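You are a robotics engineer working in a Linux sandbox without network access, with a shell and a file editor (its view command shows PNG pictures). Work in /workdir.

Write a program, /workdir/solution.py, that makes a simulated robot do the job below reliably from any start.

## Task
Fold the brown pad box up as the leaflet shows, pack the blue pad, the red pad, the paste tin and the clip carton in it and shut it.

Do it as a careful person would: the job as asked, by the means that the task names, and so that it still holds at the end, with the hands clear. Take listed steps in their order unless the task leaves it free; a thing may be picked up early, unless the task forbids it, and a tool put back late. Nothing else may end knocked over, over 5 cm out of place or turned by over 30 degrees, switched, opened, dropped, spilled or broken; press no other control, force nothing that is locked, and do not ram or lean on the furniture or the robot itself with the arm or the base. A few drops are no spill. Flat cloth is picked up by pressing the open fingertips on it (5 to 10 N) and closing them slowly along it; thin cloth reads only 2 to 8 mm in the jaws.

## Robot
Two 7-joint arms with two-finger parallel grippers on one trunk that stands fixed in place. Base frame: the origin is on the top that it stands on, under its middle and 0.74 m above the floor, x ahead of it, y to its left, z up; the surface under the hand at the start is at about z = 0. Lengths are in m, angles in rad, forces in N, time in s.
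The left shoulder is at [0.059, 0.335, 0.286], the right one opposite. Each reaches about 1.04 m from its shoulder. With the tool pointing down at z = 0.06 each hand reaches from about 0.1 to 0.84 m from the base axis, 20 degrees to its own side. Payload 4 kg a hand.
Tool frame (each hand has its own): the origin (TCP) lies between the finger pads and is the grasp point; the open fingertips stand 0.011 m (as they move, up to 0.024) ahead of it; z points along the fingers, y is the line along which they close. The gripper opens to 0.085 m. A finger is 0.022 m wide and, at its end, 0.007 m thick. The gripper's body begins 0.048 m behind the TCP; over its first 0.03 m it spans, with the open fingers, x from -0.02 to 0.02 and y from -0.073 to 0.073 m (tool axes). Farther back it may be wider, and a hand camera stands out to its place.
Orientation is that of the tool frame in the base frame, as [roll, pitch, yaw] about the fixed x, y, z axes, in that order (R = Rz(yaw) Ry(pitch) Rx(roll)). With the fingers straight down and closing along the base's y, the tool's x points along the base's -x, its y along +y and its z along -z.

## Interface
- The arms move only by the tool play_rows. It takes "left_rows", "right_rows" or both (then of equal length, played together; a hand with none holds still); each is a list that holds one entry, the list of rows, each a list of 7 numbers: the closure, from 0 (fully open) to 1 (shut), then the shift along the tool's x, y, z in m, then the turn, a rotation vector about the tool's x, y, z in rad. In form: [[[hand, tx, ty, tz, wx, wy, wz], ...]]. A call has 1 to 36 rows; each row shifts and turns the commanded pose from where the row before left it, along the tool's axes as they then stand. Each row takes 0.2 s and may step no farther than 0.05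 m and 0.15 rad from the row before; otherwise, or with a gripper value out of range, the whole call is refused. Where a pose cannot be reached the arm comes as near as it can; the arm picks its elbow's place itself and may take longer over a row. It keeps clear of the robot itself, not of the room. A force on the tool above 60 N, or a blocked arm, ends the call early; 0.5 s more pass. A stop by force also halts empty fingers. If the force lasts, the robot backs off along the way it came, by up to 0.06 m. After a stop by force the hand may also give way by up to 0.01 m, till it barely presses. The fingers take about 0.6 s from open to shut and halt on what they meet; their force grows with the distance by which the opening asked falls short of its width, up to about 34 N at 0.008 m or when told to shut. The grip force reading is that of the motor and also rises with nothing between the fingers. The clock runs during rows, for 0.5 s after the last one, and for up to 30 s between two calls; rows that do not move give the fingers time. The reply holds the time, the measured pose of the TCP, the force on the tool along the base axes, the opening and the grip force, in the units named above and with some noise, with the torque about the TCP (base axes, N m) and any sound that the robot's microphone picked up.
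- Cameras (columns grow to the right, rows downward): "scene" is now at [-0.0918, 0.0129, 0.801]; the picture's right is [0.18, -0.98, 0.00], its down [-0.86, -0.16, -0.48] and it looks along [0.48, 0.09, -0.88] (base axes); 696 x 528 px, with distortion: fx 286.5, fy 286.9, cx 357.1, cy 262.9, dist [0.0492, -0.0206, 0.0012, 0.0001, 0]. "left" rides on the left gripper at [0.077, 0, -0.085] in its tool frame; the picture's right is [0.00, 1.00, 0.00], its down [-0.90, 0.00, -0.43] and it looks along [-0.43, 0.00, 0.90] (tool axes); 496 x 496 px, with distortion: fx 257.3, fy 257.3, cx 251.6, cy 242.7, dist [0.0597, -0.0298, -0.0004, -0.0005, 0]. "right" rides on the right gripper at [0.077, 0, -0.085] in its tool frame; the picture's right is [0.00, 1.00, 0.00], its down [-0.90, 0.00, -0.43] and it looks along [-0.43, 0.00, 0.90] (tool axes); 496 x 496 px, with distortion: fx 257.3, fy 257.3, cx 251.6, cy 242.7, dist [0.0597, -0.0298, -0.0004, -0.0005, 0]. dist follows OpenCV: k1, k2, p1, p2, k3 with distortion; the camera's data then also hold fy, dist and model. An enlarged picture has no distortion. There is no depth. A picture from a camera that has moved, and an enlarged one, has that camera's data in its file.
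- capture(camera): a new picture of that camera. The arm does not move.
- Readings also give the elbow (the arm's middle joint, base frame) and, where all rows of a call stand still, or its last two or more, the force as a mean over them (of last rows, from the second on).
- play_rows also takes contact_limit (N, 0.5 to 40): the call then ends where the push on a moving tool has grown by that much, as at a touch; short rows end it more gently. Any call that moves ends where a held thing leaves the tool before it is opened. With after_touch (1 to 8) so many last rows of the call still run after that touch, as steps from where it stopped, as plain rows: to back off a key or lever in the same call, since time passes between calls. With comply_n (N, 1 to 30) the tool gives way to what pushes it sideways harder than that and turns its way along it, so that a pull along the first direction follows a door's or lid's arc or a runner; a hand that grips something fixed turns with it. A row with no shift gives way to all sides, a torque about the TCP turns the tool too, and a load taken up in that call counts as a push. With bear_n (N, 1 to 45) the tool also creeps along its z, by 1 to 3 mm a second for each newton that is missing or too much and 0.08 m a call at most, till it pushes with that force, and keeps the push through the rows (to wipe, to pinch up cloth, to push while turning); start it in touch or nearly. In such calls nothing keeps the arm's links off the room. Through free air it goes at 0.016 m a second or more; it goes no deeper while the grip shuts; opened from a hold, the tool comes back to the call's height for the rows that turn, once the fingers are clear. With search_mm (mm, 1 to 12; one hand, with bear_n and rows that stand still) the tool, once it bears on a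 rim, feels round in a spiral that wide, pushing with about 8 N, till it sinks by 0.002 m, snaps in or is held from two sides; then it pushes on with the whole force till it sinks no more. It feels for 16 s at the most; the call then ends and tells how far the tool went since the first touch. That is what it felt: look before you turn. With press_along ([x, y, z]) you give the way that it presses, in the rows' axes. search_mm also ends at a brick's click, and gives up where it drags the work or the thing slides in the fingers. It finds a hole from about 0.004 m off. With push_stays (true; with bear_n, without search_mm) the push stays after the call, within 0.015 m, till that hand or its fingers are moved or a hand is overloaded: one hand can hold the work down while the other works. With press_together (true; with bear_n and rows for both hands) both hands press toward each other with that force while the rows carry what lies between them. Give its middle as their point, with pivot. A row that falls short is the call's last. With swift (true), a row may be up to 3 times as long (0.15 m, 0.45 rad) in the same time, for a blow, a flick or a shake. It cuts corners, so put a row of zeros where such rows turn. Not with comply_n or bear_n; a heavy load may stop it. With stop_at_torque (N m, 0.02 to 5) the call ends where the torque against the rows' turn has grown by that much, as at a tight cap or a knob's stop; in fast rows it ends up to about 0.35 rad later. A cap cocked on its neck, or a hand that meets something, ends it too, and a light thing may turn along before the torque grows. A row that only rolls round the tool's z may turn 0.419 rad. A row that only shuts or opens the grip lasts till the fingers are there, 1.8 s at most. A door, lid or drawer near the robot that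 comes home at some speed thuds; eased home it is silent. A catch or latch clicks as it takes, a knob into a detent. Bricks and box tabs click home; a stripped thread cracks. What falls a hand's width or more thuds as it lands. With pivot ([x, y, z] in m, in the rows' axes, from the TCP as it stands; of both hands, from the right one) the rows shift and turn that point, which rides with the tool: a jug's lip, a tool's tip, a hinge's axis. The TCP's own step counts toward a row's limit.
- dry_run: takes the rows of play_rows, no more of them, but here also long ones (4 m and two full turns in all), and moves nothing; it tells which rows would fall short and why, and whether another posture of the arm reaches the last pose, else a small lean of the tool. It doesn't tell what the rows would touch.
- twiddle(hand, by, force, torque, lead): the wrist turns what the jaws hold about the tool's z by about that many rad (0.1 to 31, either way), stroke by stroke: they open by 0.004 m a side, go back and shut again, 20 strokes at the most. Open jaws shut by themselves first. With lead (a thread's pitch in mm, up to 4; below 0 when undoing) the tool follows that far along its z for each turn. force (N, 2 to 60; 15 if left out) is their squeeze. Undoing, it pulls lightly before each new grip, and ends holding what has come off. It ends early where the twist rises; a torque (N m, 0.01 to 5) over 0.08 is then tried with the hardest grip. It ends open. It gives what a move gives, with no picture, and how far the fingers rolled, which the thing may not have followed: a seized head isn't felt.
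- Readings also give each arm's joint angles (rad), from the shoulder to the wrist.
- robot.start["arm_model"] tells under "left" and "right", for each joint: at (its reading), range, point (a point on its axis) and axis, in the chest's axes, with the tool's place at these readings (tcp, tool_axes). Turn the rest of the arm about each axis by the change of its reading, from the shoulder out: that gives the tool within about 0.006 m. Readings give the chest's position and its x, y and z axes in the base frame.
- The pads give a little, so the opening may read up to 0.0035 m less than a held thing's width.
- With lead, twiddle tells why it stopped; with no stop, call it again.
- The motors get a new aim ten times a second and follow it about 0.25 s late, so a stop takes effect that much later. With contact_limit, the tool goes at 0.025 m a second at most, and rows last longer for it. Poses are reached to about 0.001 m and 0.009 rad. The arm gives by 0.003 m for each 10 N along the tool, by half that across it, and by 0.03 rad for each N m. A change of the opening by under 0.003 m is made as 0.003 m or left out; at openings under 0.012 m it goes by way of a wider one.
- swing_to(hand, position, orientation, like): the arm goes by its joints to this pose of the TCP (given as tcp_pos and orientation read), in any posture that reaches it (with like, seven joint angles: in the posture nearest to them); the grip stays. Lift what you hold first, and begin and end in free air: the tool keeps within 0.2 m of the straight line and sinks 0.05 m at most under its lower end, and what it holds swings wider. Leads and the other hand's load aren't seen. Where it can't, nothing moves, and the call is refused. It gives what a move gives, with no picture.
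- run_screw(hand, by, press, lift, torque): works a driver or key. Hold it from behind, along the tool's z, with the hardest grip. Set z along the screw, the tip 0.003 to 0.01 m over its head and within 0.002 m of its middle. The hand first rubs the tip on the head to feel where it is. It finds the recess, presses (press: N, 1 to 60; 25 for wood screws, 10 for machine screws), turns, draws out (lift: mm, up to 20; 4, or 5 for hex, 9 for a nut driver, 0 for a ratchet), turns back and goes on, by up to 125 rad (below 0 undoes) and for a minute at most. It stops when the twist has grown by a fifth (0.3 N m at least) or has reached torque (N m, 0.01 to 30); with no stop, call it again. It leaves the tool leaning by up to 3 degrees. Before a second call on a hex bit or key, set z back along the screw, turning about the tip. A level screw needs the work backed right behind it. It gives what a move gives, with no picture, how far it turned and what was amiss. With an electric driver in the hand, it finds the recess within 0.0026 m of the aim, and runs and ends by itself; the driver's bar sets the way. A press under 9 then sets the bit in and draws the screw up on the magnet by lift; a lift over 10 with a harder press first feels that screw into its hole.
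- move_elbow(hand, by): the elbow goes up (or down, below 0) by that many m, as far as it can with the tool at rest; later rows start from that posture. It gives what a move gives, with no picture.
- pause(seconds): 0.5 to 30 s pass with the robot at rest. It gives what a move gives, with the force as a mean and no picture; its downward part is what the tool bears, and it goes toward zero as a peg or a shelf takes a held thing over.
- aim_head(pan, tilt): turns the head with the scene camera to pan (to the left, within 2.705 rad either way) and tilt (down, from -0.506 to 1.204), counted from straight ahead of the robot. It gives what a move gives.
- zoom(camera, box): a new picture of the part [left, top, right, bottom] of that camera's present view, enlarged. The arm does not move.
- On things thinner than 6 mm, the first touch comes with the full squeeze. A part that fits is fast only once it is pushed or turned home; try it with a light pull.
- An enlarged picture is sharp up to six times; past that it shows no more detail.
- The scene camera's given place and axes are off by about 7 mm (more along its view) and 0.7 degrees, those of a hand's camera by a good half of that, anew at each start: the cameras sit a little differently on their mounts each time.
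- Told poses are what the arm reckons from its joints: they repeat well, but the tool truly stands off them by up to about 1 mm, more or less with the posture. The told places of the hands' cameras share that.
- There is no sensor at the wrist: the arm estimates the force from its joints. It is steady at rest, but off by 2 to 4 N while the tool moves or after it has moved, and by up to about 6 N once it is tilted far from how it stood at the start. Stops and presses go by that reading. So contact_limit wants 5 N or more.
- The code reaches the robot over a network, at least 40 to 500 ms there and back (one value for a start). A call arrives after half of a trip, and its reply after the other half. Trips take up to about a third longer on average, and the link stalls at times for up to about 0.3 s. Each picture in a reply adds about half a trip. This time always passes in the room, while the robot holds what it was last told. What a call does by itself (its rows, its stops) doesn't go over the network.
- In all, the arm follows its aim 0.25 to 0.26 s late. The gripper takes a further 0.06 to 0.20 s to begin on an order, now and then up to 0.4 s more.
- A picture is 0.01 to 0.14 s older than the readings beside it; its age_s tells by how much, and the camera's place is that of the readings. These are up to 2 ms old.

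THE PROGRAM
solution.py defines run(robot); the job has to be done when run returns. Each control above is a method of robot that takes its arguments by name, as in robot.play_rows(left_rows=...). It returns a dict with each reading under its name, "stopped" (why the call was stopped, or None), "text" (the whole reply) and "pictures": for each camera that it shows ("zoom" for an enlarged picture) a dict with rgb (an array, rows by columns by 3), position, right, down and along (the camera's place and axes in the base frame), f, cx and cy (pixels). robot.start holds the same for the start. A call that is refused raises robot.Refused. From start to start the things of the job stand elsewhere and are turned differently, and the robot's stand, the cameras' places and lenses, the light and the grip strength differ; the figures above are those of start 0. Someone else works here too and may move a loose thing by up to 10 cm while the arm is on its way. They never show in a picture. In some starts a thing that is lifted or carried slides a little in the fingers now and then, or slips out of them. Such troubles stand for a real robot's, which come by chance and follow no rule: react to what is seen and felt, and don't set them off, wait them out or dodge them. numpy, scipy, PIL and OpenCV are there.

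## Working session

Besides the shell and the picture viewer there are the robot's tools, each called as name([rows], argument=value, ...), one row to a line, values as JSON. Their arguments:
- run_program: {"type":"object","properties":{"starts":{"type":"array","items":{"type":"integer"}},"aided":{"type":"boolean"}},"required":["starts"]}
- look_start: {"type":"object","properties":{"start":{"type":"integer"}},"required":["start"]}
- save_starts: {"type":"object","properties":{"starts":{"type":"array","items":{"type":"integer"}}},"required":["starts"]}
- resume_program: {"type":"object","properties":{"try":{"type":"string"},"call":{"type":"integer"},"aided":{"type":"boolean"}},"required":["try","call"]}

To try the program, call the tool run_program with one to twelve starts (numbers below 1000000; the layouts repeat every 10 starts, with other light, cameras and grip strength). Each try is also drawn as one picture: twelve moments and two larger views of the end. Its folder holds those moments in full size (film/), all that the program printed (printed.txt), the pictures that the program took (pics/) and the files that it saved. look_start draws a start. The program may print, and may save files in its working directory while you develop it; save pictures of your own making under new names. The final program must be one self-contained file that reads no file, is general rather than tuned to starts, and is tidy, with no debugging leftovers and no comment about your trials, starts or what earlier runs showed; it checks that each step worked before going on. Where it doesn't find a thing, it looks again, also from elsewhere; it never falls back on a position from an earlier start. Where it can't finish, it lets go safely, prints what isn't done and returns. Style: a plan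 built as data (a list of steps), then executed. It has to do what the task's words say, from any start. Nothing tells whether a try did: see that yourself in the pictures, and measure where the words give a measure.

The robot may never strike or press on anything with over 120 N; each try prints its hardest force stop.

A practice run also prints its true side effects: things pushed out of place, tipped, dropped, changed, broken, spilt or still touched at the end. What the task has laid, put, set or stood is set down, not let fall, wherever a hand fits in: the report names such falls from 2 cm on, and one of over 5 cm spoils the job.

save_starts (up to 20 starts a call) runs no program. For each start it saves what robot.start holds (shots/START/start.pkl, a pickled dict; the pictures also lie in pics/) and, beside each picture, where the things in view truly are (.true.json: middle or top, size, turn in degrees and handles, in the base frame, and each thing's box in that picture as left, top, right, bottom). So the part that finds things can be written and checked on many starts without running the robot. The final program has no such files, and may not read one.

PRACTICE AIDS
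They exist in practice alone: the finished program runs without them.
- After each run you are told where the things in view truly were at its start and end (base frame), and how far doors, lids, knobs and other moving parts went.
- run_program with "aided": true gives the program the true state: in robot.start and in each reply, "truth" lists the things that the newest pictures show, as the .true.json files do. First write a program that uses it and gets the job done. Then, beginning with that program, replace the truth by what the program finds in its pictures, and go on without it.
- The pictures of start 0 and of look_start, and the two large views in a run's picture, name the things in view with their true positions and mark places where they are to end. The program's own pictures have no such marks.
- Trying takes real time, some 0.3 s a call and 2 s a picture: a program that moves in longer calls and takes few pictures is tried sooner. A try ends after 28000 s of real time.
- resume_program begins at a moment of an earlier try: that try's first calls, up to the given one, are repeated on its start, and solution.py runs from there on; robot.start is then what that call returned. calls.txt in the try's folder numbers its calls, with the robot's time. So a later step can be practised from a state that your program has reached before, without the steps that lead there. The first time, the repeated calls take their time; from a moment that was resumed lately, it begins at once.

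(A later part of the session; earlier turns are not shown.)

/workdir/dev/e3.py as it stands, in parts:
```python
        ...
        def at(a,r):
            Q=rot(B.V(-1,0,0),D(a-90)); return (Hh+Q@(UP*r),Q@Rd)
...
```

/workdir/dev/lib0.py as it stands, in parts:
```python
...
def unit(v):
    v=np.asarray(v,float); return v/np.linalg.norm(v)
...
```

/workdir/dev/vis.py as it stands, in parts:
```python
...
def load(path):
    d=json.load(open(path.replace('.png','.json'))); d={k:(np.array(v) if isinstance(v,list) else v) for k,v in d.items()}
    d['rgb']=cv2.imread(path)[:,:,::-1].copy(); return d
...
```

```bash
cd /workdir; cat $(ls -d runs/* | tail -1)/printed.txt | cut -c1-300 | head -34
```

```text
down dp [0.9 2.  8. ] F [-3.3  4.3 22.5] w 0.0864 3.8 ang 0.1 [0.264, -0.018, 0.002] 0
arc 0 w 0.0756 tilt -2 dp [ 0.8 -5.2 10.8] F [ 0.9 -9.8 25.8] w 0.0739 22.5 ang 0.1 [0.264, -0.022, 0.002] 0
arc 35 w 0.0717 tilt 15 dp [ 0.9 -3.6  8.9] F [-1. -8. 27.] w 0.0701 20.7 ang 30.8 [0.264, -0.019, 0.002] 0
STOP stopped in row 3 (right hand): the held thing left the tool; the commanded pose is now the measured one
arc 50 w 0.0678 tilt 23 dp [0. 0. 0.] F [-0.6  2.   3.2] w 0.0624 0.1 ang 14.3 [0.264, -0.013, 0.002] 0
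arc 60 w 0.0645 tilt 28 dp [0.4 0.  0.8] F [0.8 1.5 4.4] w 0.0595 0.0 ang 14.3 [0.264, -0.013, 0.002] 0
arc 70 w 0.0607 tilt 33 dp [ 0.1 -0.8  0.5] F [1.1 0.4 4. ] w 0.0557 0.1 ang 14.3 [0.263, -0.013, 0.002] 0
off dp [0.1 0.3 0.2] F [-0.2  2.1  0.7] w 0.0851 0.0 ang 14.3 [0.263, -0.011, 0.002] 0
0 0.15 0 left hand would fall short: row 1 (row 1: the arm would meet the robot's body; short by 0.197 m and 0.0 rad; another posture of the arm reaches the last pose)
0 0.1 0 left hand would fall short: row 1 (row 1: the arm would meet the robot's body; short by 0.227 m and 0.0 rad; another posture of the arm reaches the last pose)
0 0.07 0 left hand would fall short: row 1 (row 1: the arm would meet the robot's body; short by 0.248 m and 0.0 rad; another posture of the arm reaches the last pose)
0 0.1 -0.1 left hand would fall short: row 1 (row 1: the arm would meet the robot's body; short by 0.248 m and 0.0 rad; another posture of the arm reaches the last pose)
0 0.05 -0.1 left hand would fall short: row 1 (row 1: the arm would meet the robot's body; short by 0.281 m and 0.0 rad; another posture of the arm reaches the last pose)
0 0.0 -0.1 left hand would fall short: row 1 (row 1: the arm would meet the robot's body; short by 0.318 m and 0.0 rad; no clear posture reaches the last pose from here; it does with the tool turned by [0.0, 0.524, 0.0] rad about the base axes)
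0 0.1 -0.2 left hand would fall short: row 1 (row 1: the arm would meet the robot's body; short by 0.302 m and 0.0 rad; another posture of the arm reaches the last pose)
0 0.06 -0.23 left hand would fall short: row 1 (row 1: the arm would meet the robot's body; short by 0.343 m and 0.0 rad; another posture of the arm reaches the last pose)
0 0.15 -0.3 left hand would fall short: row 1 (row 1: the arm would meet the robot's body; short by 0.359 m and 0.0 rad; no clear posture reaches the last pose from here; it does with the tool turned by [-0.262, 0.0, 0.0] rad about the base axes)
90 0.15 0 left hand would fall short: row 1 (row 1: the arm would meet the robot's body; short by 0.179 m and 1.431 rad; another posture of the arm reaches the last pose)
90 0.1 0 left hand would fall short: row 1 (row 1: the arm would meet the robot's body; short by 0.212 m and 1.466 rad; another posture of the arm reaches the last pose)
90 0.07 0 left hand would fall short: row 1 (row 1: the arm would meet the robot's body; short by 0.248 m and 1.571 rad; another posture of the arm reaches the last pose)
90 0.1 -0.1 left hand would fall short: row 1 (row 1: the arm would meet the robot's body; short by 0.248 m and 1.571 rad; another posture of the arm reaches the last pose)
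90 0.05 -0.1 left hand would fall short: row 1 (row 1: the arm would meet the robot's body; short by 0.281 m and 1.571 rad; another posture of the arm reaches the last pose)
90 0.0 -0.1 left hand would fall short: row 1 (row 1: the arm would meet the robot's body; short by 0.318 m and 1.571 rad; no clear posture reaches the last pose from here; it does with the tool turned by [0.0, 0.262, 0.0] rad about the base axes)
90 0.1 -0.2 left hand would fall short: row 1 (row 1: the arm would meet the robot's body; short by 0.302 m and 1.571 rad; another posture of the arm reaches the last pose)
90 0.06 -0.23 left hand would fall short: row 1 (row 1: the arm would meet the robot's body; short by 0.343 m and 1.571 rad; no clear posture reaches the last pose from here; it does with the tool turned by [-0.192, -0.192, 0.0] rad about the base axes)
90 0.15 -0.3 left hand would fall short: row 1 (row 1: the arm would meet the robot's body; short by 0.359 m and 1.571 rad; another posture of the arm reaches the last pose)
```

```bash
cd /workdir; ls; ls dev runs; cat dev/lib0.py; cat dev/e3.py
```

```text
dev
pics
runs
shots
solution.py
start0
dev:
e1.py
e2.py
e3.py
e4.py
lib0.py
m.png
mont.py
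scenes.png
t.py
vis.py

runs:
002_start6
003_start8
004_start8
005_start4
006_start4
007_start4
008_start4
009_start4
010_start4
011_start4
012_start4
013_start4
import numpy as np, cv2, pickle
from scipy.spatial.transform import Rotation as Rot
np.set_printoptions(precision=4, suppress=True, linewidth=160)
def unit(v):
    v=np.asarray(v,float); return v/np.linalg.norm(v)
def rot(axis,a): return Rot.from_rotvec(unit(axis)*a).as_matrix()
def frame(z,y):
    z=unit(z); y=np.asarray(y,float); y=unit(y-z*(y@z)); return np.column_stack([np.cross(y,z),y,z])
def frame_x(z,x):
    z=unit(z); x=np.asarray(x,float); x=unit(x-z*(x@z)); return np.column_stack([x,np.cross(z,x),z])
D=np.deg2rad
class Bot:
    def __init__(s,robot):
        s.r=robot; s.last=robot.start; s.cmd={}; s.grip={}; s.truth={}; s.n=0
        for h in ('left','right'):
            s.cmd[h]=s.pose(h); s.grip[h]=float(np.clip(1-s.last[h+'_gripper_width']/0.0851,0,1))
            if s.grip[h]>0.97: s.grip[h]=1.0
        s.note(robot.start)
    def note(s,r):
        if 'left_tcp_pos' in r: s.last=r
        for t in r.get('truth',[]) or []: s.truth[t['name'].replace('brown pad box ','')]=t
        return r
    def pose(s,h):
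        return np.array(s.last[h+'_tcp_pos'],float), Rot.from_euler('xyz',s.last[h+'_orientation']).as_matrix()
    def force(s,h): return np.array(s.last[h+'_contact_force'])
    def sync(s,h): s.cmd[h]=s.pose(h)
    def play(s,paths,**kw):
        """paths: hand -> list of (p,R,grip), one row each"""
        n=max(len(v) for v in paths.values())
        for k in range(0,n,36):
            args={}
            for h,path in paths.items():
                path=path+[path[-1]]*(n-len(path))
                p,R=s.cmd[h]; rows=[]
                for q,Q,g in path[k:k+36]:
                    rows.append([float(g)]+(R.T@(q-p)).tolist()+Rot.from_matrix(R.T@Q).as_rotvec().tolist()); p,R=q,Q
                s.cmd[h]=(p,R); s.grip[h]=g; args[h+'_rows']=[rows]
            r=s.note(s.r.play_rows(**args,**kw)); s.n+=1
            if r['stopped']:
                print('STOP',r['stopped'])
                for h in paths: s.sync(h)
                break
        return r
    def line(s,h,way,step=0.04,turn=0.14):
        p,R=s.cmd[h]; g=s.grip[h]; out=[]
        for w in way:
            q=p if w[0] is None else np.asarray(w[0],float); Q=R if len(w)<2 or w[1] is None else w[1]; G=g if len(w)<3 else w[2]
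            rv=Rot.from_matrix(R.T@Q).as_rotvec()
            n=max(1,int(np.ceil(max(np.linalg.norm(q-p)/step,np.linalg.norm(rv)/turn))))
            for i in range(1,n+1): out.append((p+(q-p)*i/n,R@Rot.from_rotvec(rv*i/n).as_matrix(),g+(G-g)*i/n))
            p,R,g=q,Q,G
        return out
    def go(s,h,*way,step=0.04,turn=0.14,**kw):
        return s.play({h:s.line(h,way,step,turn)},**kw)
    def err(s,h):
        p,R=s.pose(h); q,Q=s.cmd[h]
        return '%s p%s dp(mm)%s dR %.3f F%s w %.4f'%(h,p,np.round((p-q)*1e3,1),np.linalg.norm(Rot.from_matrix(Q.T@R).as_rotvec()),s.force(h),s.last[h+'_gripper_width'])
    def cap(s,c): return s.note(s.r.capture(camera=c))
    def zoom(s,c,box): return s.note(s.r.zoom(camera=c,box=[int(v) for v in box]))
    def ang(s):
        return ' '.join('%s=%.0f'%(k.replace(' ','_'),t['now']) for k,t in s.truth.items() if 'now' in t)
class Box:
    """box frame: x = front (v), y = left (u), z up"""
    def __init__(s,b): s.b=b; s.update()
    def update(s):
        T=s.b.truth; t=T['brown pad box']; c=np.array(t['centre']); a=D(t['yaw']-90)
        s.o=np.array([c[0],c[1],0.]); s.R=rot([0,0,1],a)
    def set(s,x,y,deg): s.o=np.array([x,y,0.]); s.R=rot([0,0,1],D(deg))
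    def P(s,v,u,z): return s.o+s.R@np.array([v,u,z])
    def V(s,v,u,z): return s.R@np.array([v,u,z],float)
    def inv(s,p): return s.R.T@(np.asarray(p)-s.o)
CL=np.array([0,0.25,0.5,0.75,1.0]); WD=np.array([0.0851,0.0643,0.0419,0.0211,0.0]); TP=np.array([0.011,0.018,0.0225,0.0242,0.024])
def closure(w): return float(np.interp(w,WD[::-1],CL[::-1]))
def reach(w): return 0.0242-0.0572+np.sqrt(0.0572**2-(w/2-0.0063)**2)
UP=np.array([0,0,1.])
TH=0.0065
def pinch_pose(H,out,d,w,tilt,press,flip,squeeze=0.0,z0=0.003):
    """anchor finger's back corner at distance d inside hinge point H; hand tilted inward by tilt"""
    yv=out*np.cos(tilt)+UP*np.sin(tilt); zv=out*np.sin(tilt)-UP*np.cos(tilt)
    A=H-out*d+UP*(z0-press)
    p=A+yv*(w/2+TH)-zv*reach(w)
    return p,frame(zv,yv*flip),closure(max(w-squeeze,0))
def edge_geo(d,L,a,depth):
    """opening and tilt that put the flap's lower outer corner on the outer pad, depth above its tip"""
    ex=d+L*np.cos(a)+0.0015*np.sin(a); ez=-0.0015+L*np.sin(a)-0.0015*np.cos(a)
    r=np.hypot(ex,ez); off=np.arcsin(depth/r)
    return r*np.cos(off)-TH, np.arctan2(ez,ex)-off
def tipp(p,R): return np.asarray(p)-R[:,2]*0.024
def push_geo(L,a,depth):
    """where the pushing face (s outward of the hinge) and the tip (z) stand for flap angle a"""
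    s=L*np.cos(a)+0.0015*np.sin(a); z=0.0015+L*np.sin(a)-0.0015*np.cos(a)
    if a<=np.pi/2: return s,z-depth
    r=L-depth
    return r*np.cos(a)+0.0015*np.sin(a), 0.0015+r*np.sin(a)-0.0015*np.cos(a)
def run(robot):
    b=Bot(robot); B=Box(b); B.set(0.2637,-0.018,1.8)
    h='right'; name='left side'
    def st(s):
        p,R=b.pose(h); q,Q=b.cmd[h]
        print(s,'dp',np.round(B.R.T@(p-q)*1e3,1),'F',np.round(B.R.T@b.force(h),1),'w',b.last[h+'_gripper_width'],b.last[h+'_grip_force'],'ang',b.truth[name]['now'],b.truth['brown pad box']['centre'],b.truth['brown pad box']['tilt'])
    H=B.P(0,-0.119,0); out=B.V(0,-1,0); d=0.040; L=0.042; fl=-1; PR=0.011
    p,R,g=pinch_pose(H,out,d,0.085,D(-2),-0.01,fl)
    b.go(h,(p+UP*0.1,R,0),(p,R,0),pinch_pose(H,out,d,0.085,D(0),PR,fl)); st('down')
    def arc(a0,a1,depth,sq=0.005,press=PR,da=5):
        path=[]
        for a in np.linspace(a0,a1,int(abs(a1-a0)/da)+1):
            w,t=edge_geo(d,L,D(a),depth); path.append(pinch_pose(H,out,d,w,t+D(1),press,fl,sq))
        b.go(h,*path); st('arc %d w %.4f tilt %.0f'%(a1,w,np.rad2deg(t)))
        return w,t
    arc(0,0,0.0005); arc(5,35,0.0005); arc(40,50,0.0005,0.006); arc(55,60,0.0005,0.006); w,t=arc(65,70,0.0005,0.006)
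    p,R,g=pinch_pose(H,out,d,w,t,-0.002,fl,0)
    b.go(h,(p,R,closure(w+0.003)),(None,None,0),(None,),(p+UP*0.06,),step=0.02); st('off')
    a=b.truth[name]['now']
    if a>30:
        Rd=frame([0,0,-1],B.V(0,1,0)); c=b.truth['brown pad box']['centre']; B.o[:2]=c[:2]
        Hh=B.P(0,-0.119,0.0015)
        def at(a,r):
            Q=rot(B.V(-1,0,0),D(a-90)); return (Hh+Q@(UP*r),Q@Rd)
        b.go(h,at(a+5,0.085)+(0.6,),at(a+5,0.038),(None,None,1),(None,),(None,)); st('grasp')
        for t in (90,112,120):
            b.go(h,*[at(x,0.038) for x in np.linspace(a+5,t,int((t-a)/7)+1)]); a=t-5; st('tilt %d'%t)
        b.go(h,at(110,0.038),at(100,0.038),at(90,0.038)); st('back')
        b.go(h,(B.P(0,-0.119,0.07),Rd),step=0.01); st('lift'); print(b.ang())
        b.go(h,(B.P(0,-0.119,0.11),Rd),step=0.01); st('lift'); b.cap('scene'); print(b.ang())
        b.go(h,(B.P(-0.08,-0.119,0.11),Rd),step=0.01); st('back'); print(b.ang())
        b.zoom('scene',[250,200,480,400])
        b.go(h,(B.P(0.1,-0.119,0.11),Rd),step=0.02); st('fwd'); b.go(h,(B.P(0.1,-0.119,0.0395),Rd),step=0.02); st('down')
        b.go(h,(None,None,0.5),(None,),(None,),(B.P(0.1,-0.119,0.15),)); st('off'); b.cap('scene'); print(b.ang())
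    b.go('right',([0.35,-0.5,0.25],frame([0,0,-1],[0,1,0])))
    b.go('left',([0.25,0.0,0.2],frame([0,0,-1],[0,1,0]),1))
    for yaw in (0,90):
      for x,y in ((0.15,0),(0.1,0),(0.07,0),(0.1,-0.1),(0.05,-0.1),(0.0,-0.1),(0.1,-0.2),(0.06,-0.23),(0.15,-0.3)):
        p,R=b.cmd['left']; Q=rot(UP,D(yaw))@R
        r=robot.dry_run(left_rows=[[[1]+list(R.T@(np.array([x,y,0.03])-p))+list(Rot.from_matrix(R.T@Q).as_rotvec())]])
        print(yaw,x,y,r['text'])
```

View /workdir/start0/pics/000_scene.png

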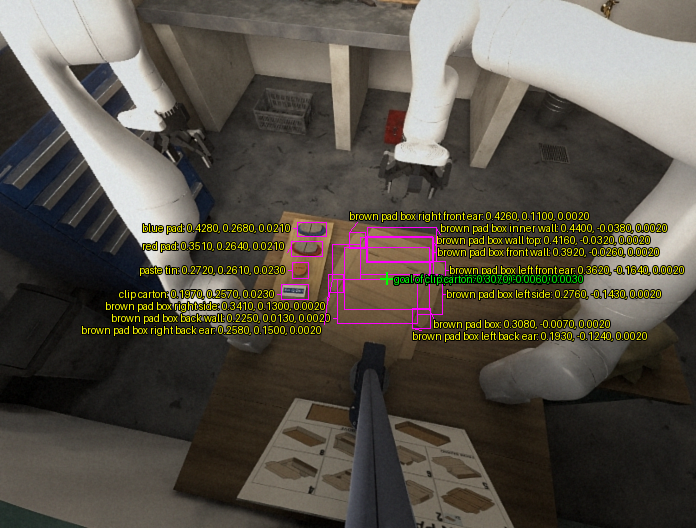

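```bash
cd /workdir; cat dev/vis.py dev/mont.py dev/e1.py; ls shots/3 shots/3/* runs/013_start4 runs/013_start4/*; python3 -c "
import pickle,pprint
s=pickle.load(open('shots/3/start.pkl','rb'))
print(s.keys()); pprint.pprint(s['arm_model'],width=200); print(s['text'])"
```

```text
import json, cv2, numpy as np
def load(path):
    d=json.load(open(path.replace('.png','.json'))); d={k:(np.array(v) if isinstance(v,list) else v) for k,v in d.items()}
    d['rgb']=cv2.imread(path)[:,:,::-1].copy(); return d
def project(pic,P):
    P=np.asarray(P,float)-pic['position']; z=P@pic['along']; x=(P@pic['right'])/z; y=(P@pic['down'])/z
    if pic.get('dist') is not None:
        k1,k2,p1,p2,k3=pic['dist']; r=x*x+y*y; s=1+k1*r+k2*r*r+k3*r**3
        x,y=x*s+2*p1*x*y+p2*(r+2*x*x), y*s+p1*(r+2*y*y)+2*p2*x*y
    return np.stack([pic['f']*x+pic['cx'],pic.get('fy',pic['f'])*y+pic['cy']],-1)
def ray(pic,uv):
    K=np.array([[pic['f'],0,pic['cx']],[0,pic.get('fy',pic['f']),pic['cy']],[0,0,1]])
    n=cv2.undistortPoints(np.array(uv,float).reshape(-1,1,2),K,pic.get('dist')).reshape(-1,2)
    d=n[:,:1]*pic['right']+n[:,1:]*pic['down']+pic['along']; return d/np.linalg.norm(d,axis=1,keepdims=True)
def ortho(pic,o,ex,ey,xr,yr,res):
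    xs=np.arange(xr[0],xr[1],res); ys=np.arange(yr[0],yr[1],res); X,Y=np.meshgrid(xs,ys)
    P=np.asarray(o)+X[...,None]*ex+Y[...,None]*ey; uv=project(pic,P).astype(np.float32)
    return cv2.remap(pic['rgb'],uv[...,0],uv[...,1],cv2.INTER_CUBIC)
import sys, cv2, numpy as np
# usage: mont.py out cols scale files...
out=sys.argv[1]; cols=int(sys.argv[2]); sc=float(sys.argv[3]); fs=sys.argv[4:]
ims=[]
for f in fs:
    im=cv2.imread(f); im=cv2.resize(im,None,fx=sc,fy=sc,interpolation=cv2.INTER_AREA if sc<1 else cv2.INTER_CUBIC)
    cv2.putText(im,f.split('/')[-1][:-4],(3,14),0,0.45,(0,255,255),1); ims.append(im)
H=max(i.shape[0] for i in ims); W=max(i.shape[1] for i in ims)
rows=(len(ims)+cols-1)//cols
M=np.zeros((rows*H,cols*W,3),np.uint8)
for k,i in enumerate(ims): M[k//cols*H:k//cols*H+i.shape[0],k%cols*W:k%cols*W+i.shape[1]]=i
cv2.imwrite(out,M)
def run(robot):
    b=Bot(robot)
    # camera straight down
    def camdown(right):
        right=unit(right); along=np.array([0,0,-1.]); down=np.cross(along,right)
        C=np.column_stack([right,down,along]); T=np.array([[0,1,0],[-0.9027,0,-0.4303],[-0.4303,0,0.9027]]).T
        return C@T.T
    R=camdown([0,1,0])
    p=np.array([0.24,-0.06,0.33])-R@np.array([0.077,0,-0.085])
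    r=b.go('right',(p,R)); print(r['text']); print(r.keys(), r['pictures'].keys()); print(b.err('right'))
    r=b.cap('right')
    for t in r['truth']: print(t)
    b.zoom('right',[100,60,400,360])
    for box in ([100,60,250,210],[250,60,400,210],[100,200,250,350],[250,200,400,350]): b.zoom('right',box)
    # left looks at right gripper from the side
    r=b.go('right',([0.38,-0.05,0.2],frame([0,0,-1],[0,1,0])))
    R=frame_x([0,-1,0],[0,0,1])
    r=b.go('left',([0.38,0.2,0.25],R)); print(b.err('left'))
    b.cap('left')
    r=b.go('right',(None,frame([0,0,-1],[1,0,0]))); print(b.err('right'))
    b.cap('left')
    r=b.go('right',(None,None,1),(None,None,1),(None,None,1),(None,None,1)); print(b.err('right'))
    b.cap('left')
    b.cap('right')
    print(r['text'])
runs/013_start4/calls.txt
runs/013_start4/film.png
runs/013_start4/printed.txt
runs/013_start4/solution.py
shots/3/start.pkl

runs/013_start4:
calls.txt
film
film.png
pics
printed.txt
solution.py

runs/013_start4/film:
00_0s.png
01_7s.png
02_7s.png
03_13s.png
04_13s.png
05_22s.png
06_22s.png
07_27s.png
08_27s.png
09_32s.png
10_32s.png
11_35s.png

runs/013_start4/pics:
000_left.json
000_left.png
000_right.json
000_right.png
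000_scene.json
000_scene.png

shots/3:
pics
start.pkl

shots/3/pics:
000_left.json
000_left.png
000_left.true.json
000_right.json
000_right.png
000_right.true.json
000_scene.json
000_scene.png
000_scene.true.json
dict_keys(['stopped', 'text', 't', 'left_tcp_pos', 'left_orientation', 'left_contact_force', 'left_moment', 'left_gripper_width', 'left_grip_force', 'left_joint angles', 'left_elbow', 'right_tcp_pos', 'right_orientation', 'right_contact_force', 'right_moment', 'right_gripper_width', 'right_grip_force', 'right_joint angles', 'right_elbow', 'chest position', 'chest axes', 'head pan, tilt', 'pictures', 'arm_model'])
{'left': {'at': [0.08046, 0.43145, -0.59795, 1.61705, 0.25813, 1.17321, 2.40437],
          'axis': [[0.0, 0.0, -1.0], [0.0804, 0.9968, 0.0], [0.4169, -0.0336, 0.9084], [0.5761, 0.7827, -0.2354], [0.683, -0.6192, -0.3873], [0.6716, 0.7409, -0.0001], [-0.0001, -0.0001, -1.0]],
          'point': [[0.06, 0.33, -0.1283], [0.0604, 0.3354, 0.0], [0.1486, 0.3346, 0.1911], [0.2327, 0.3226, 0.3837], [0.3714, 0.1885, 0.3045], [0.4436, 0.1228, 0.2635], [0.4435, 0.1227, 0.096]],
          'range': [[-3.05433, 3.05433], [-2.19911, 2.19911], [-3.05433, 3.05433], [0.03491, 2.53073], [-3.05433, 3.05433], [-2.04204, 2.04204], [-3.05433, 3.05433]],
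          'slides': [False, False, False, False, False, False, False],
          'tcp': [0.4434, 0.1226, -0.046],
          'tool_axes': [[-1.0, -0.0009, 0.0001], [-0.0009, 1.0, -0.0001], [-0.0001, -0.0001, -1.0]]},
 'right': {'at': [0.55152, 0.66445, 1.14179, 1.4378, -0.60301, 1.42035, -2.54609],
           'axis': [[0.0, 0.0, 1.0], [-0.524, 0.8517, 0.0], [-0.5251, -0.3231, -0.7873], [0.3918, 0.7295, -0.5607], [-0.8184, 0.5547, 0.1499], [0.5611, 0.8278, 0.0], [0.0, 0.0, 1.0]],
           'point': [[0.06, -0.33, -0.1283],
                     [0.0628, -0.3346, 0.0],
                     [0.1766, -0.272, 0.1657],
                     [0.2896, -0.1994, 0.3277],
                     [0.4627, -0.3104, 0.2929],
                     [0.5495, -0.369, 0.277],
                     [0.5496, -0.3689, 0.1096]],
           'range': [[-3.05433, 3.05433], [-2.19911, 2.19911], [-3.05433, 3.05433], [0.03491, 2.53073], [-3.05433, 3.05433], [-2.04204, 2.04204], [-3.05433, 3.05433]],
           'slides': [False, False, False, False, False, False, False],
           'tcp': [0.5496, -0.3688, -0.0325],
           'tool_axes': [[-1.0, 0.0001, 0.0], [0.0001, 1.0, 0.0], [0.0, 0.0, -1.0]]}}
t: 0.0
left_tcp_pos: [0.4434, 0.1228, 0.2398]
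left_orientation: [3.142, 0.0, -3.14]
left_contact_force: [0.0, 0.0, 0.0]
left_moment: [0.0, 0.0, 0.0]
left_gripper_width: 0.0851
left_grip_force: 0.0
left_joint angles: [0.08, 0.431, -0.599, 1.618, 0.258, 1.173, 2.405]
left_elbow: [0.2331, 0.323, 0.67]
right_tcp_pos: [0.5496, -0.3689, 0.2535]
right_orientation: [3.141, 0.0, 3.141]
right_contact_force: [0.0, 0.0, 0.0]
right_moment: [0.0, 0.0, 0.0]
right_gripper_width: 0.0851
right_grip_force: 0.0
right_joint angles: [0.552, 0.665, 1.141, 1.438, -0.602, 1.421, -2.546]
right_elbow: [0.29, -0.199, 0.6141]
chest position: [0.0, -0.0001, 0.2858]
chest axes: [[1.0, 0.0002, 0.0], [-0.0002, 1.0, 0.0], [0.0, 0.0, 1.0]]
head pan, tilt: [-0.155, 1.183]
```

View /workdir/dev/scenes.png

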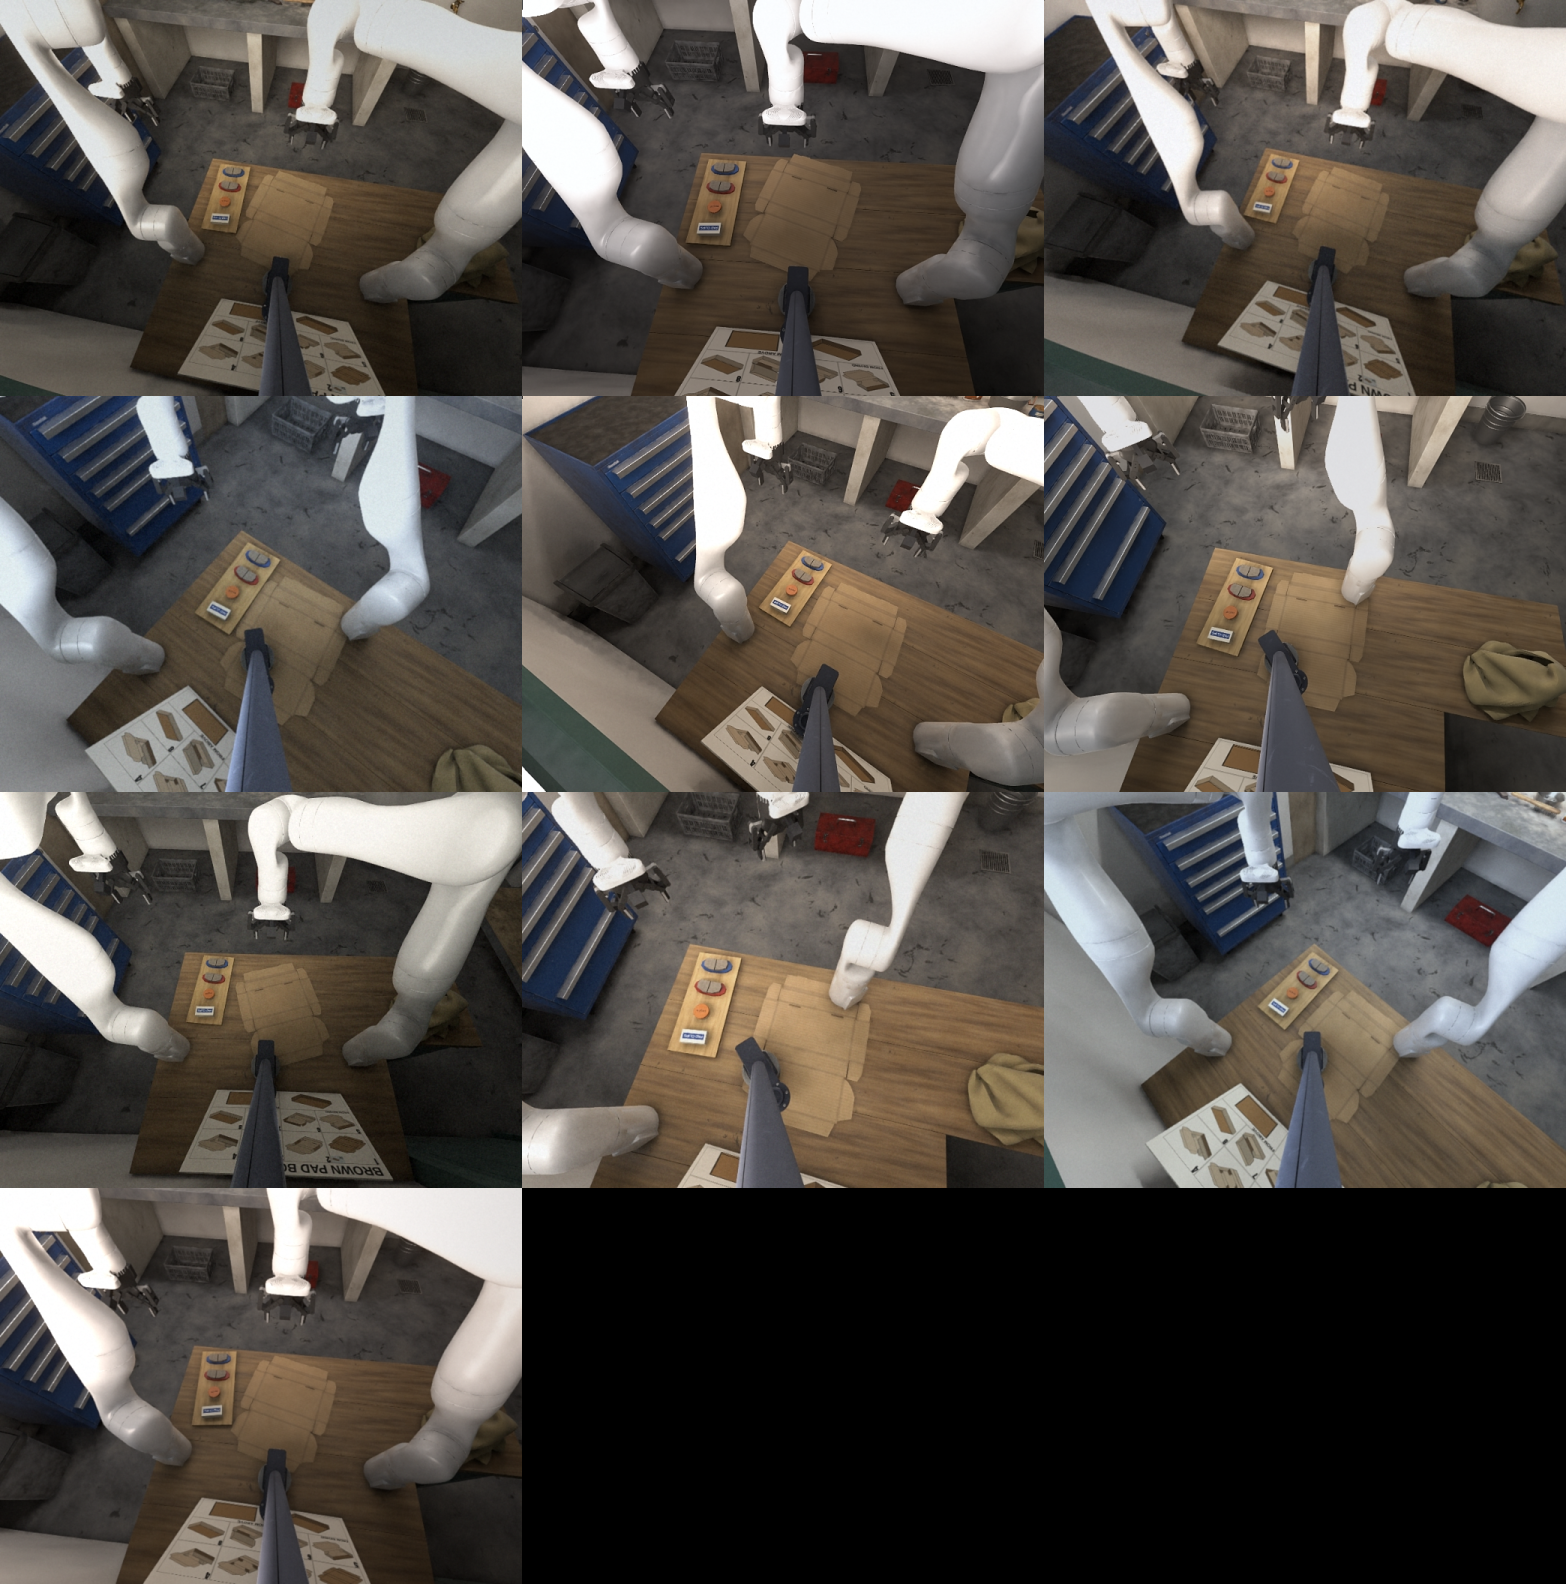

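```bash
cd /workdir; ls runs/004_start8/film runs/004_start8/pics; python3 -c "
from PIL import Image
print(Image.open('runs/004_start8/film.png').size)"; cat runs/004_start8/printed.txt | head -50
```

```text
runs/004_start8/film:
00_0s.png
01_0s.png
02_0s.png
03_0s.png
04_0s.png
05_0s.png
06_3s.png
07_3s.png
08_3s.png
09_3s.png
10_3s.png
11_3s.png

runs/004_start8/pics:
000_left.json
000_left.png
000_right.json
000_right.png
000_scene.json
000_scene.png
002_zoom.json
002_zoom.png
003_zoom.json
003_zoom.png
004_zoom.json
004_zoom.png
005_zoom.json
005_zoom.png
006_zoom.json
006_zoom.png
(1280, 1000)
```

View /workdir/runs/004_start8/film.png

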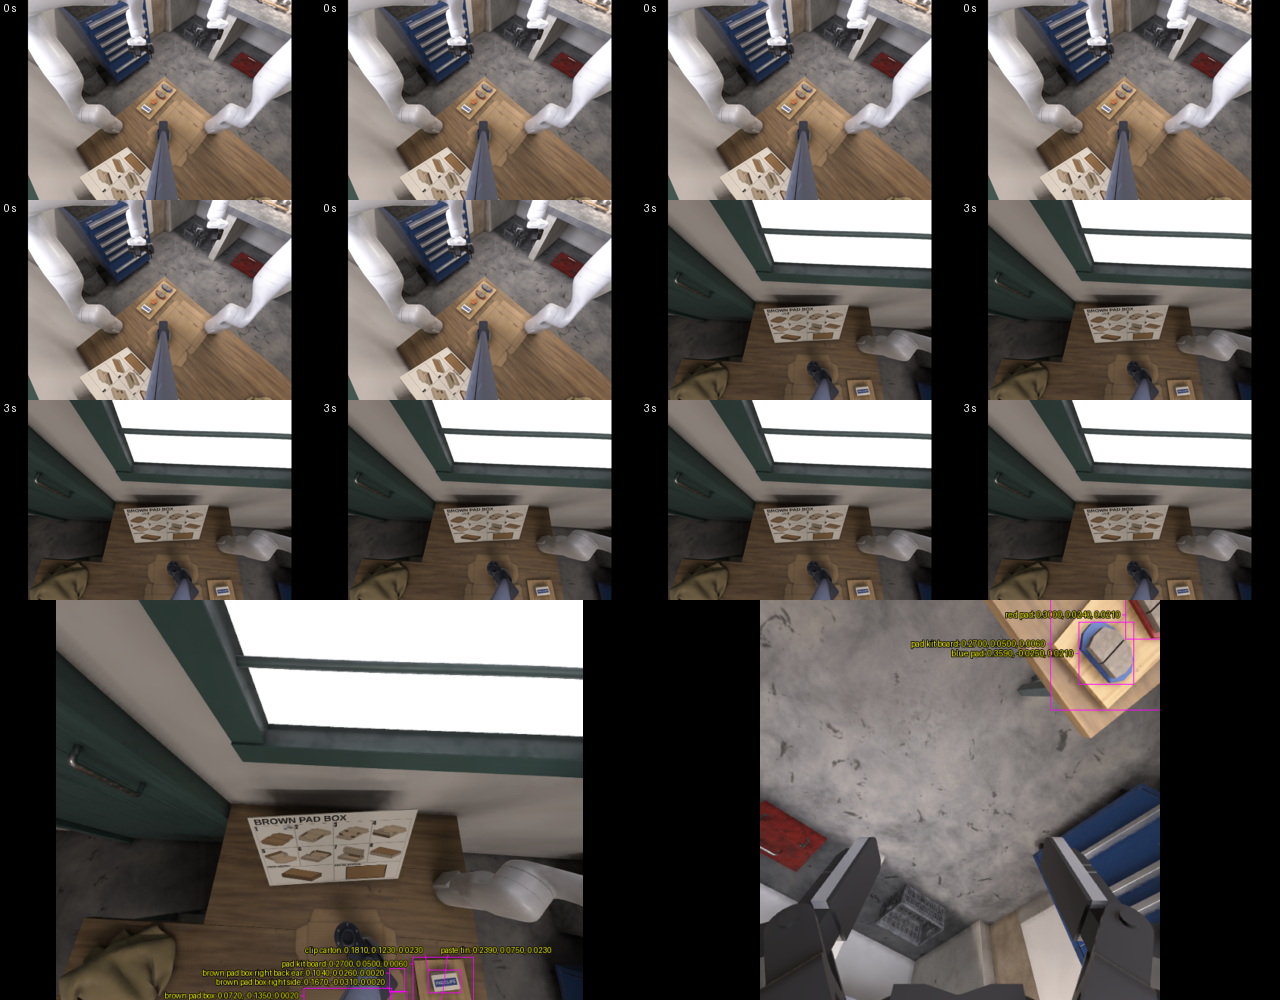

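```bash
cd /workdir; cat > dev/kin.py <<'EOF'
def skew(a): return np.array([[0,-a[2],a[1]],[a[2],0,-a[0]],[-a[1],a[0],0.]])
class Arm:
    """Kinematics of one arm, batched over postures."""
    def __init__(s,model,chest):
        s.at=np.array(model['at']); s.axis=np.array([unit(a) for a in model['axis']])
        s.point=np.array(model['point'])+chest; s.tcp=np.array(model['tcp'])+chest
        U,_,Vt=np.linalg.svd(np.array(model['tool_axes']).T); s.R0=U@Vt
        s.lo,s.hi=np.array(model['range']).T
        s.K=np.array([skew(a) for a in s.axis]); s.K2=s.K@s.K
    def fk(s,q):
        q=np.atleast_2d(q); n=len(q); R=np.tile(np.eye(3),(n,1,1)); t=np.zeros((n,3)); pts=[]; axes=[]
        for j in range(7):
            pts.append(R@s.point[j]+t); axes.append(R@s.axis[j]); a=(q[:,j]-s.at[j])[:,None,None]
            R=R@(np.eye(3)+np.sin(a)*s.K[j]+(1-np.cos(a))*s.K2[j]); t=pts[-1]-R@s.point[j]
        return R@s.tcp+t,R@s.R0,np.stack(pts,1),np.stack(axes,1)
    def ik(s,q,p,R,iters=12,limit=True):
        q=np.array(q,float)
        for i in range(iters+1):
            P,Q,pts,axes=s.fk(q)
            e=np.hstack([p-P,0.3*Rot.from_matrix(R@Q.transpose(0,2,1)).as_rotvec()]); miss=np.linalg.norm(e,axis=1)
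            if i==iters or miss.max()<2e-4: return q,miss
            J=np.concatenate([np.cross(axes,P[:,None]-pts),0.3*axes],2)
            dq=(J@np.linalg.solve(J.transpose(0,2,1)@J+4e-4*np.eye(6),e[...,None]))[...,0]
            q=q+dq/np.maximum(1,np.abs(dq).max(1,keepdims=True)/0.5)
            if limit: q=np.clip(q,s.lo,s.hi)
    def spheres(s,q):
        P,Q,pts,_=s.fk(q); out=[]; rad=[]
        for a,b,n,r in ((pts[:,1],pts[:,3],8,0.05),(pts[:,3],pts[:,5],7,0.045),(pts[:,5],P-0.1*Q[:,:,2],5,0.045)):
            for f in np.linspace(0,1,n): out.append(a+(b-a)*f); rad.append(r)
        for off,r in (((0,0.04,-0.06),0.03),((0,-0.04,-0.06),0.03),((0.077,0,-0.095),0.025),((0,0,-0.01),0.02)):
            out.append(P+Q@np.array(off)); rad.append(r)
        return np.stack(out,1),np.array(rad)
    def column(s): return np.array([[s.point[0][0],s.point[0][1],z] for z in np.linspace(0.02,0.28,6)]),np.full(6,0.05)
MAST=(np.array([[-0.1*f,0,0.78*f] for f in np.linspace(0,1,18)]+[[0.045,0,0.09]]),np.array([0.03]*17+[0.06,0.03]))
def gap(A,B):
    (a,ra),(b,rb)=A,B
    return (np.linalg.norm(a[:,:,None]-b[None,None],axis=-1)-ra[:,None]-rb[None]).min((1,2))
def join(*S): return np.vstack([x[0].reshape(-1,3) for x in S]),np.concatenate([x[1] for x in S])
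def postures(arm,path,obst,n=60,now=None,seed=0):
    """ranked start postures from which the arm can follow path"""
    rng=np.random.default_rng(seed); p,R=path[0][:2]; d=p-arm.point[1]
    q=np.column_stack([-np.arctan2(d[1],d[0])*-np.sign(arm.axis[0][2])+rng.uniform(-1.3,1.3,n),rng.uniform(0.2,1.3,n),rng.uniform(-1.3,1.3,n),rng.uniform(1,2.3,n),rng.uniform(-3,3,n),rng.uniform(-1.5,1.5,n),rng.uniform(-3,3,n)])
    q,_=arm.ik(q,p,R,25,limit=False); q=(q+np.pi)%(2*np.pi)-np.pi
    if now is not None: q[0]=now
    q,miss=arm.ik(q,p,R,25); q0=q.copy(); room=np.full(n,9.); lim=np.full(n,9.)
    for w in path:
        q,m=arm.ik(q,w[0],w[1],8); miss=np.maximum(miss,m); S=arm.spheres(q)
        room=np.minimum(room,np.minimum(gap(S,obst),gap((S[0][:,15:],S[1][15:]),arm.column())))
        room=np.minimum(room,(S[0][:,:17,2]-S[1][:17]).min(1))
        lim=np.minimum(lim,np.minimum(q-arm.lo,arm.hi-q).min(1))
    score=np.minimum(room,0.08)*10+np.minimum(lim,0.5)-100*(miss>1e-3)
    if now is not None: score=score-0.03*np.abs(q0-now).sum(1)
    k=np.argsort(-score)
    return q0[k],room[k],lim[k],miss[k]
EOF
cat > dev/t.py <<'EOF'
exec(open('dev/lib0.py').read()); exec(open('dev/kin.py').read())
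import time
s=pickle.load(open('shots/7/start.pkl','rb'))
A={h:Arm(s['arm_model'][h],np.array(s['chest position'])) for h in ('left','right')}
s2=pickle.load(open('shots/0/start.pkl','rb'))
for h in A:
    P,Q,pts,ax=A[h].fk(s2[h+'_joint angles']); print(P,s2[h+'_tcp_pos'],pts[0,3],s2[h+'_elbow']); print(Q[0]); print(s2['arm_model'][h]['axis'][0],s['arm_model'][h]['axis'][0])
EOF
python3 dev/t.py
```

```text
[[0.4155 0.5489 0.2724]] [0.4161, 0.5491, 0.2723] [0.1909 0.3548 0.6849] [0.1912, 0.3551, 0.6851]
[[-1.     -0.0008 -0.001 ]
 [-0.0008  1.      0.0005]
 [ 0.001   0.0005 -1.    ]]
[0.0, 0.0, -1.0] [0.0, 0.0, -1.0]
[[ 0.3759 -0.0191  0.3207]] [0.3761, -0.0183, 0.321] [ 0.163  -0.2436  0.6845] [0.1631, -0.2439, 0.685]
[[-1.      0.0025 -0.0007]
 [ 0.0025  1.     -0.0008]
 [ 0.0007 -0.0008 -1.    ]]
[0.0, 0.0, 1.0] [0.0, 0.0, 1.0]
```

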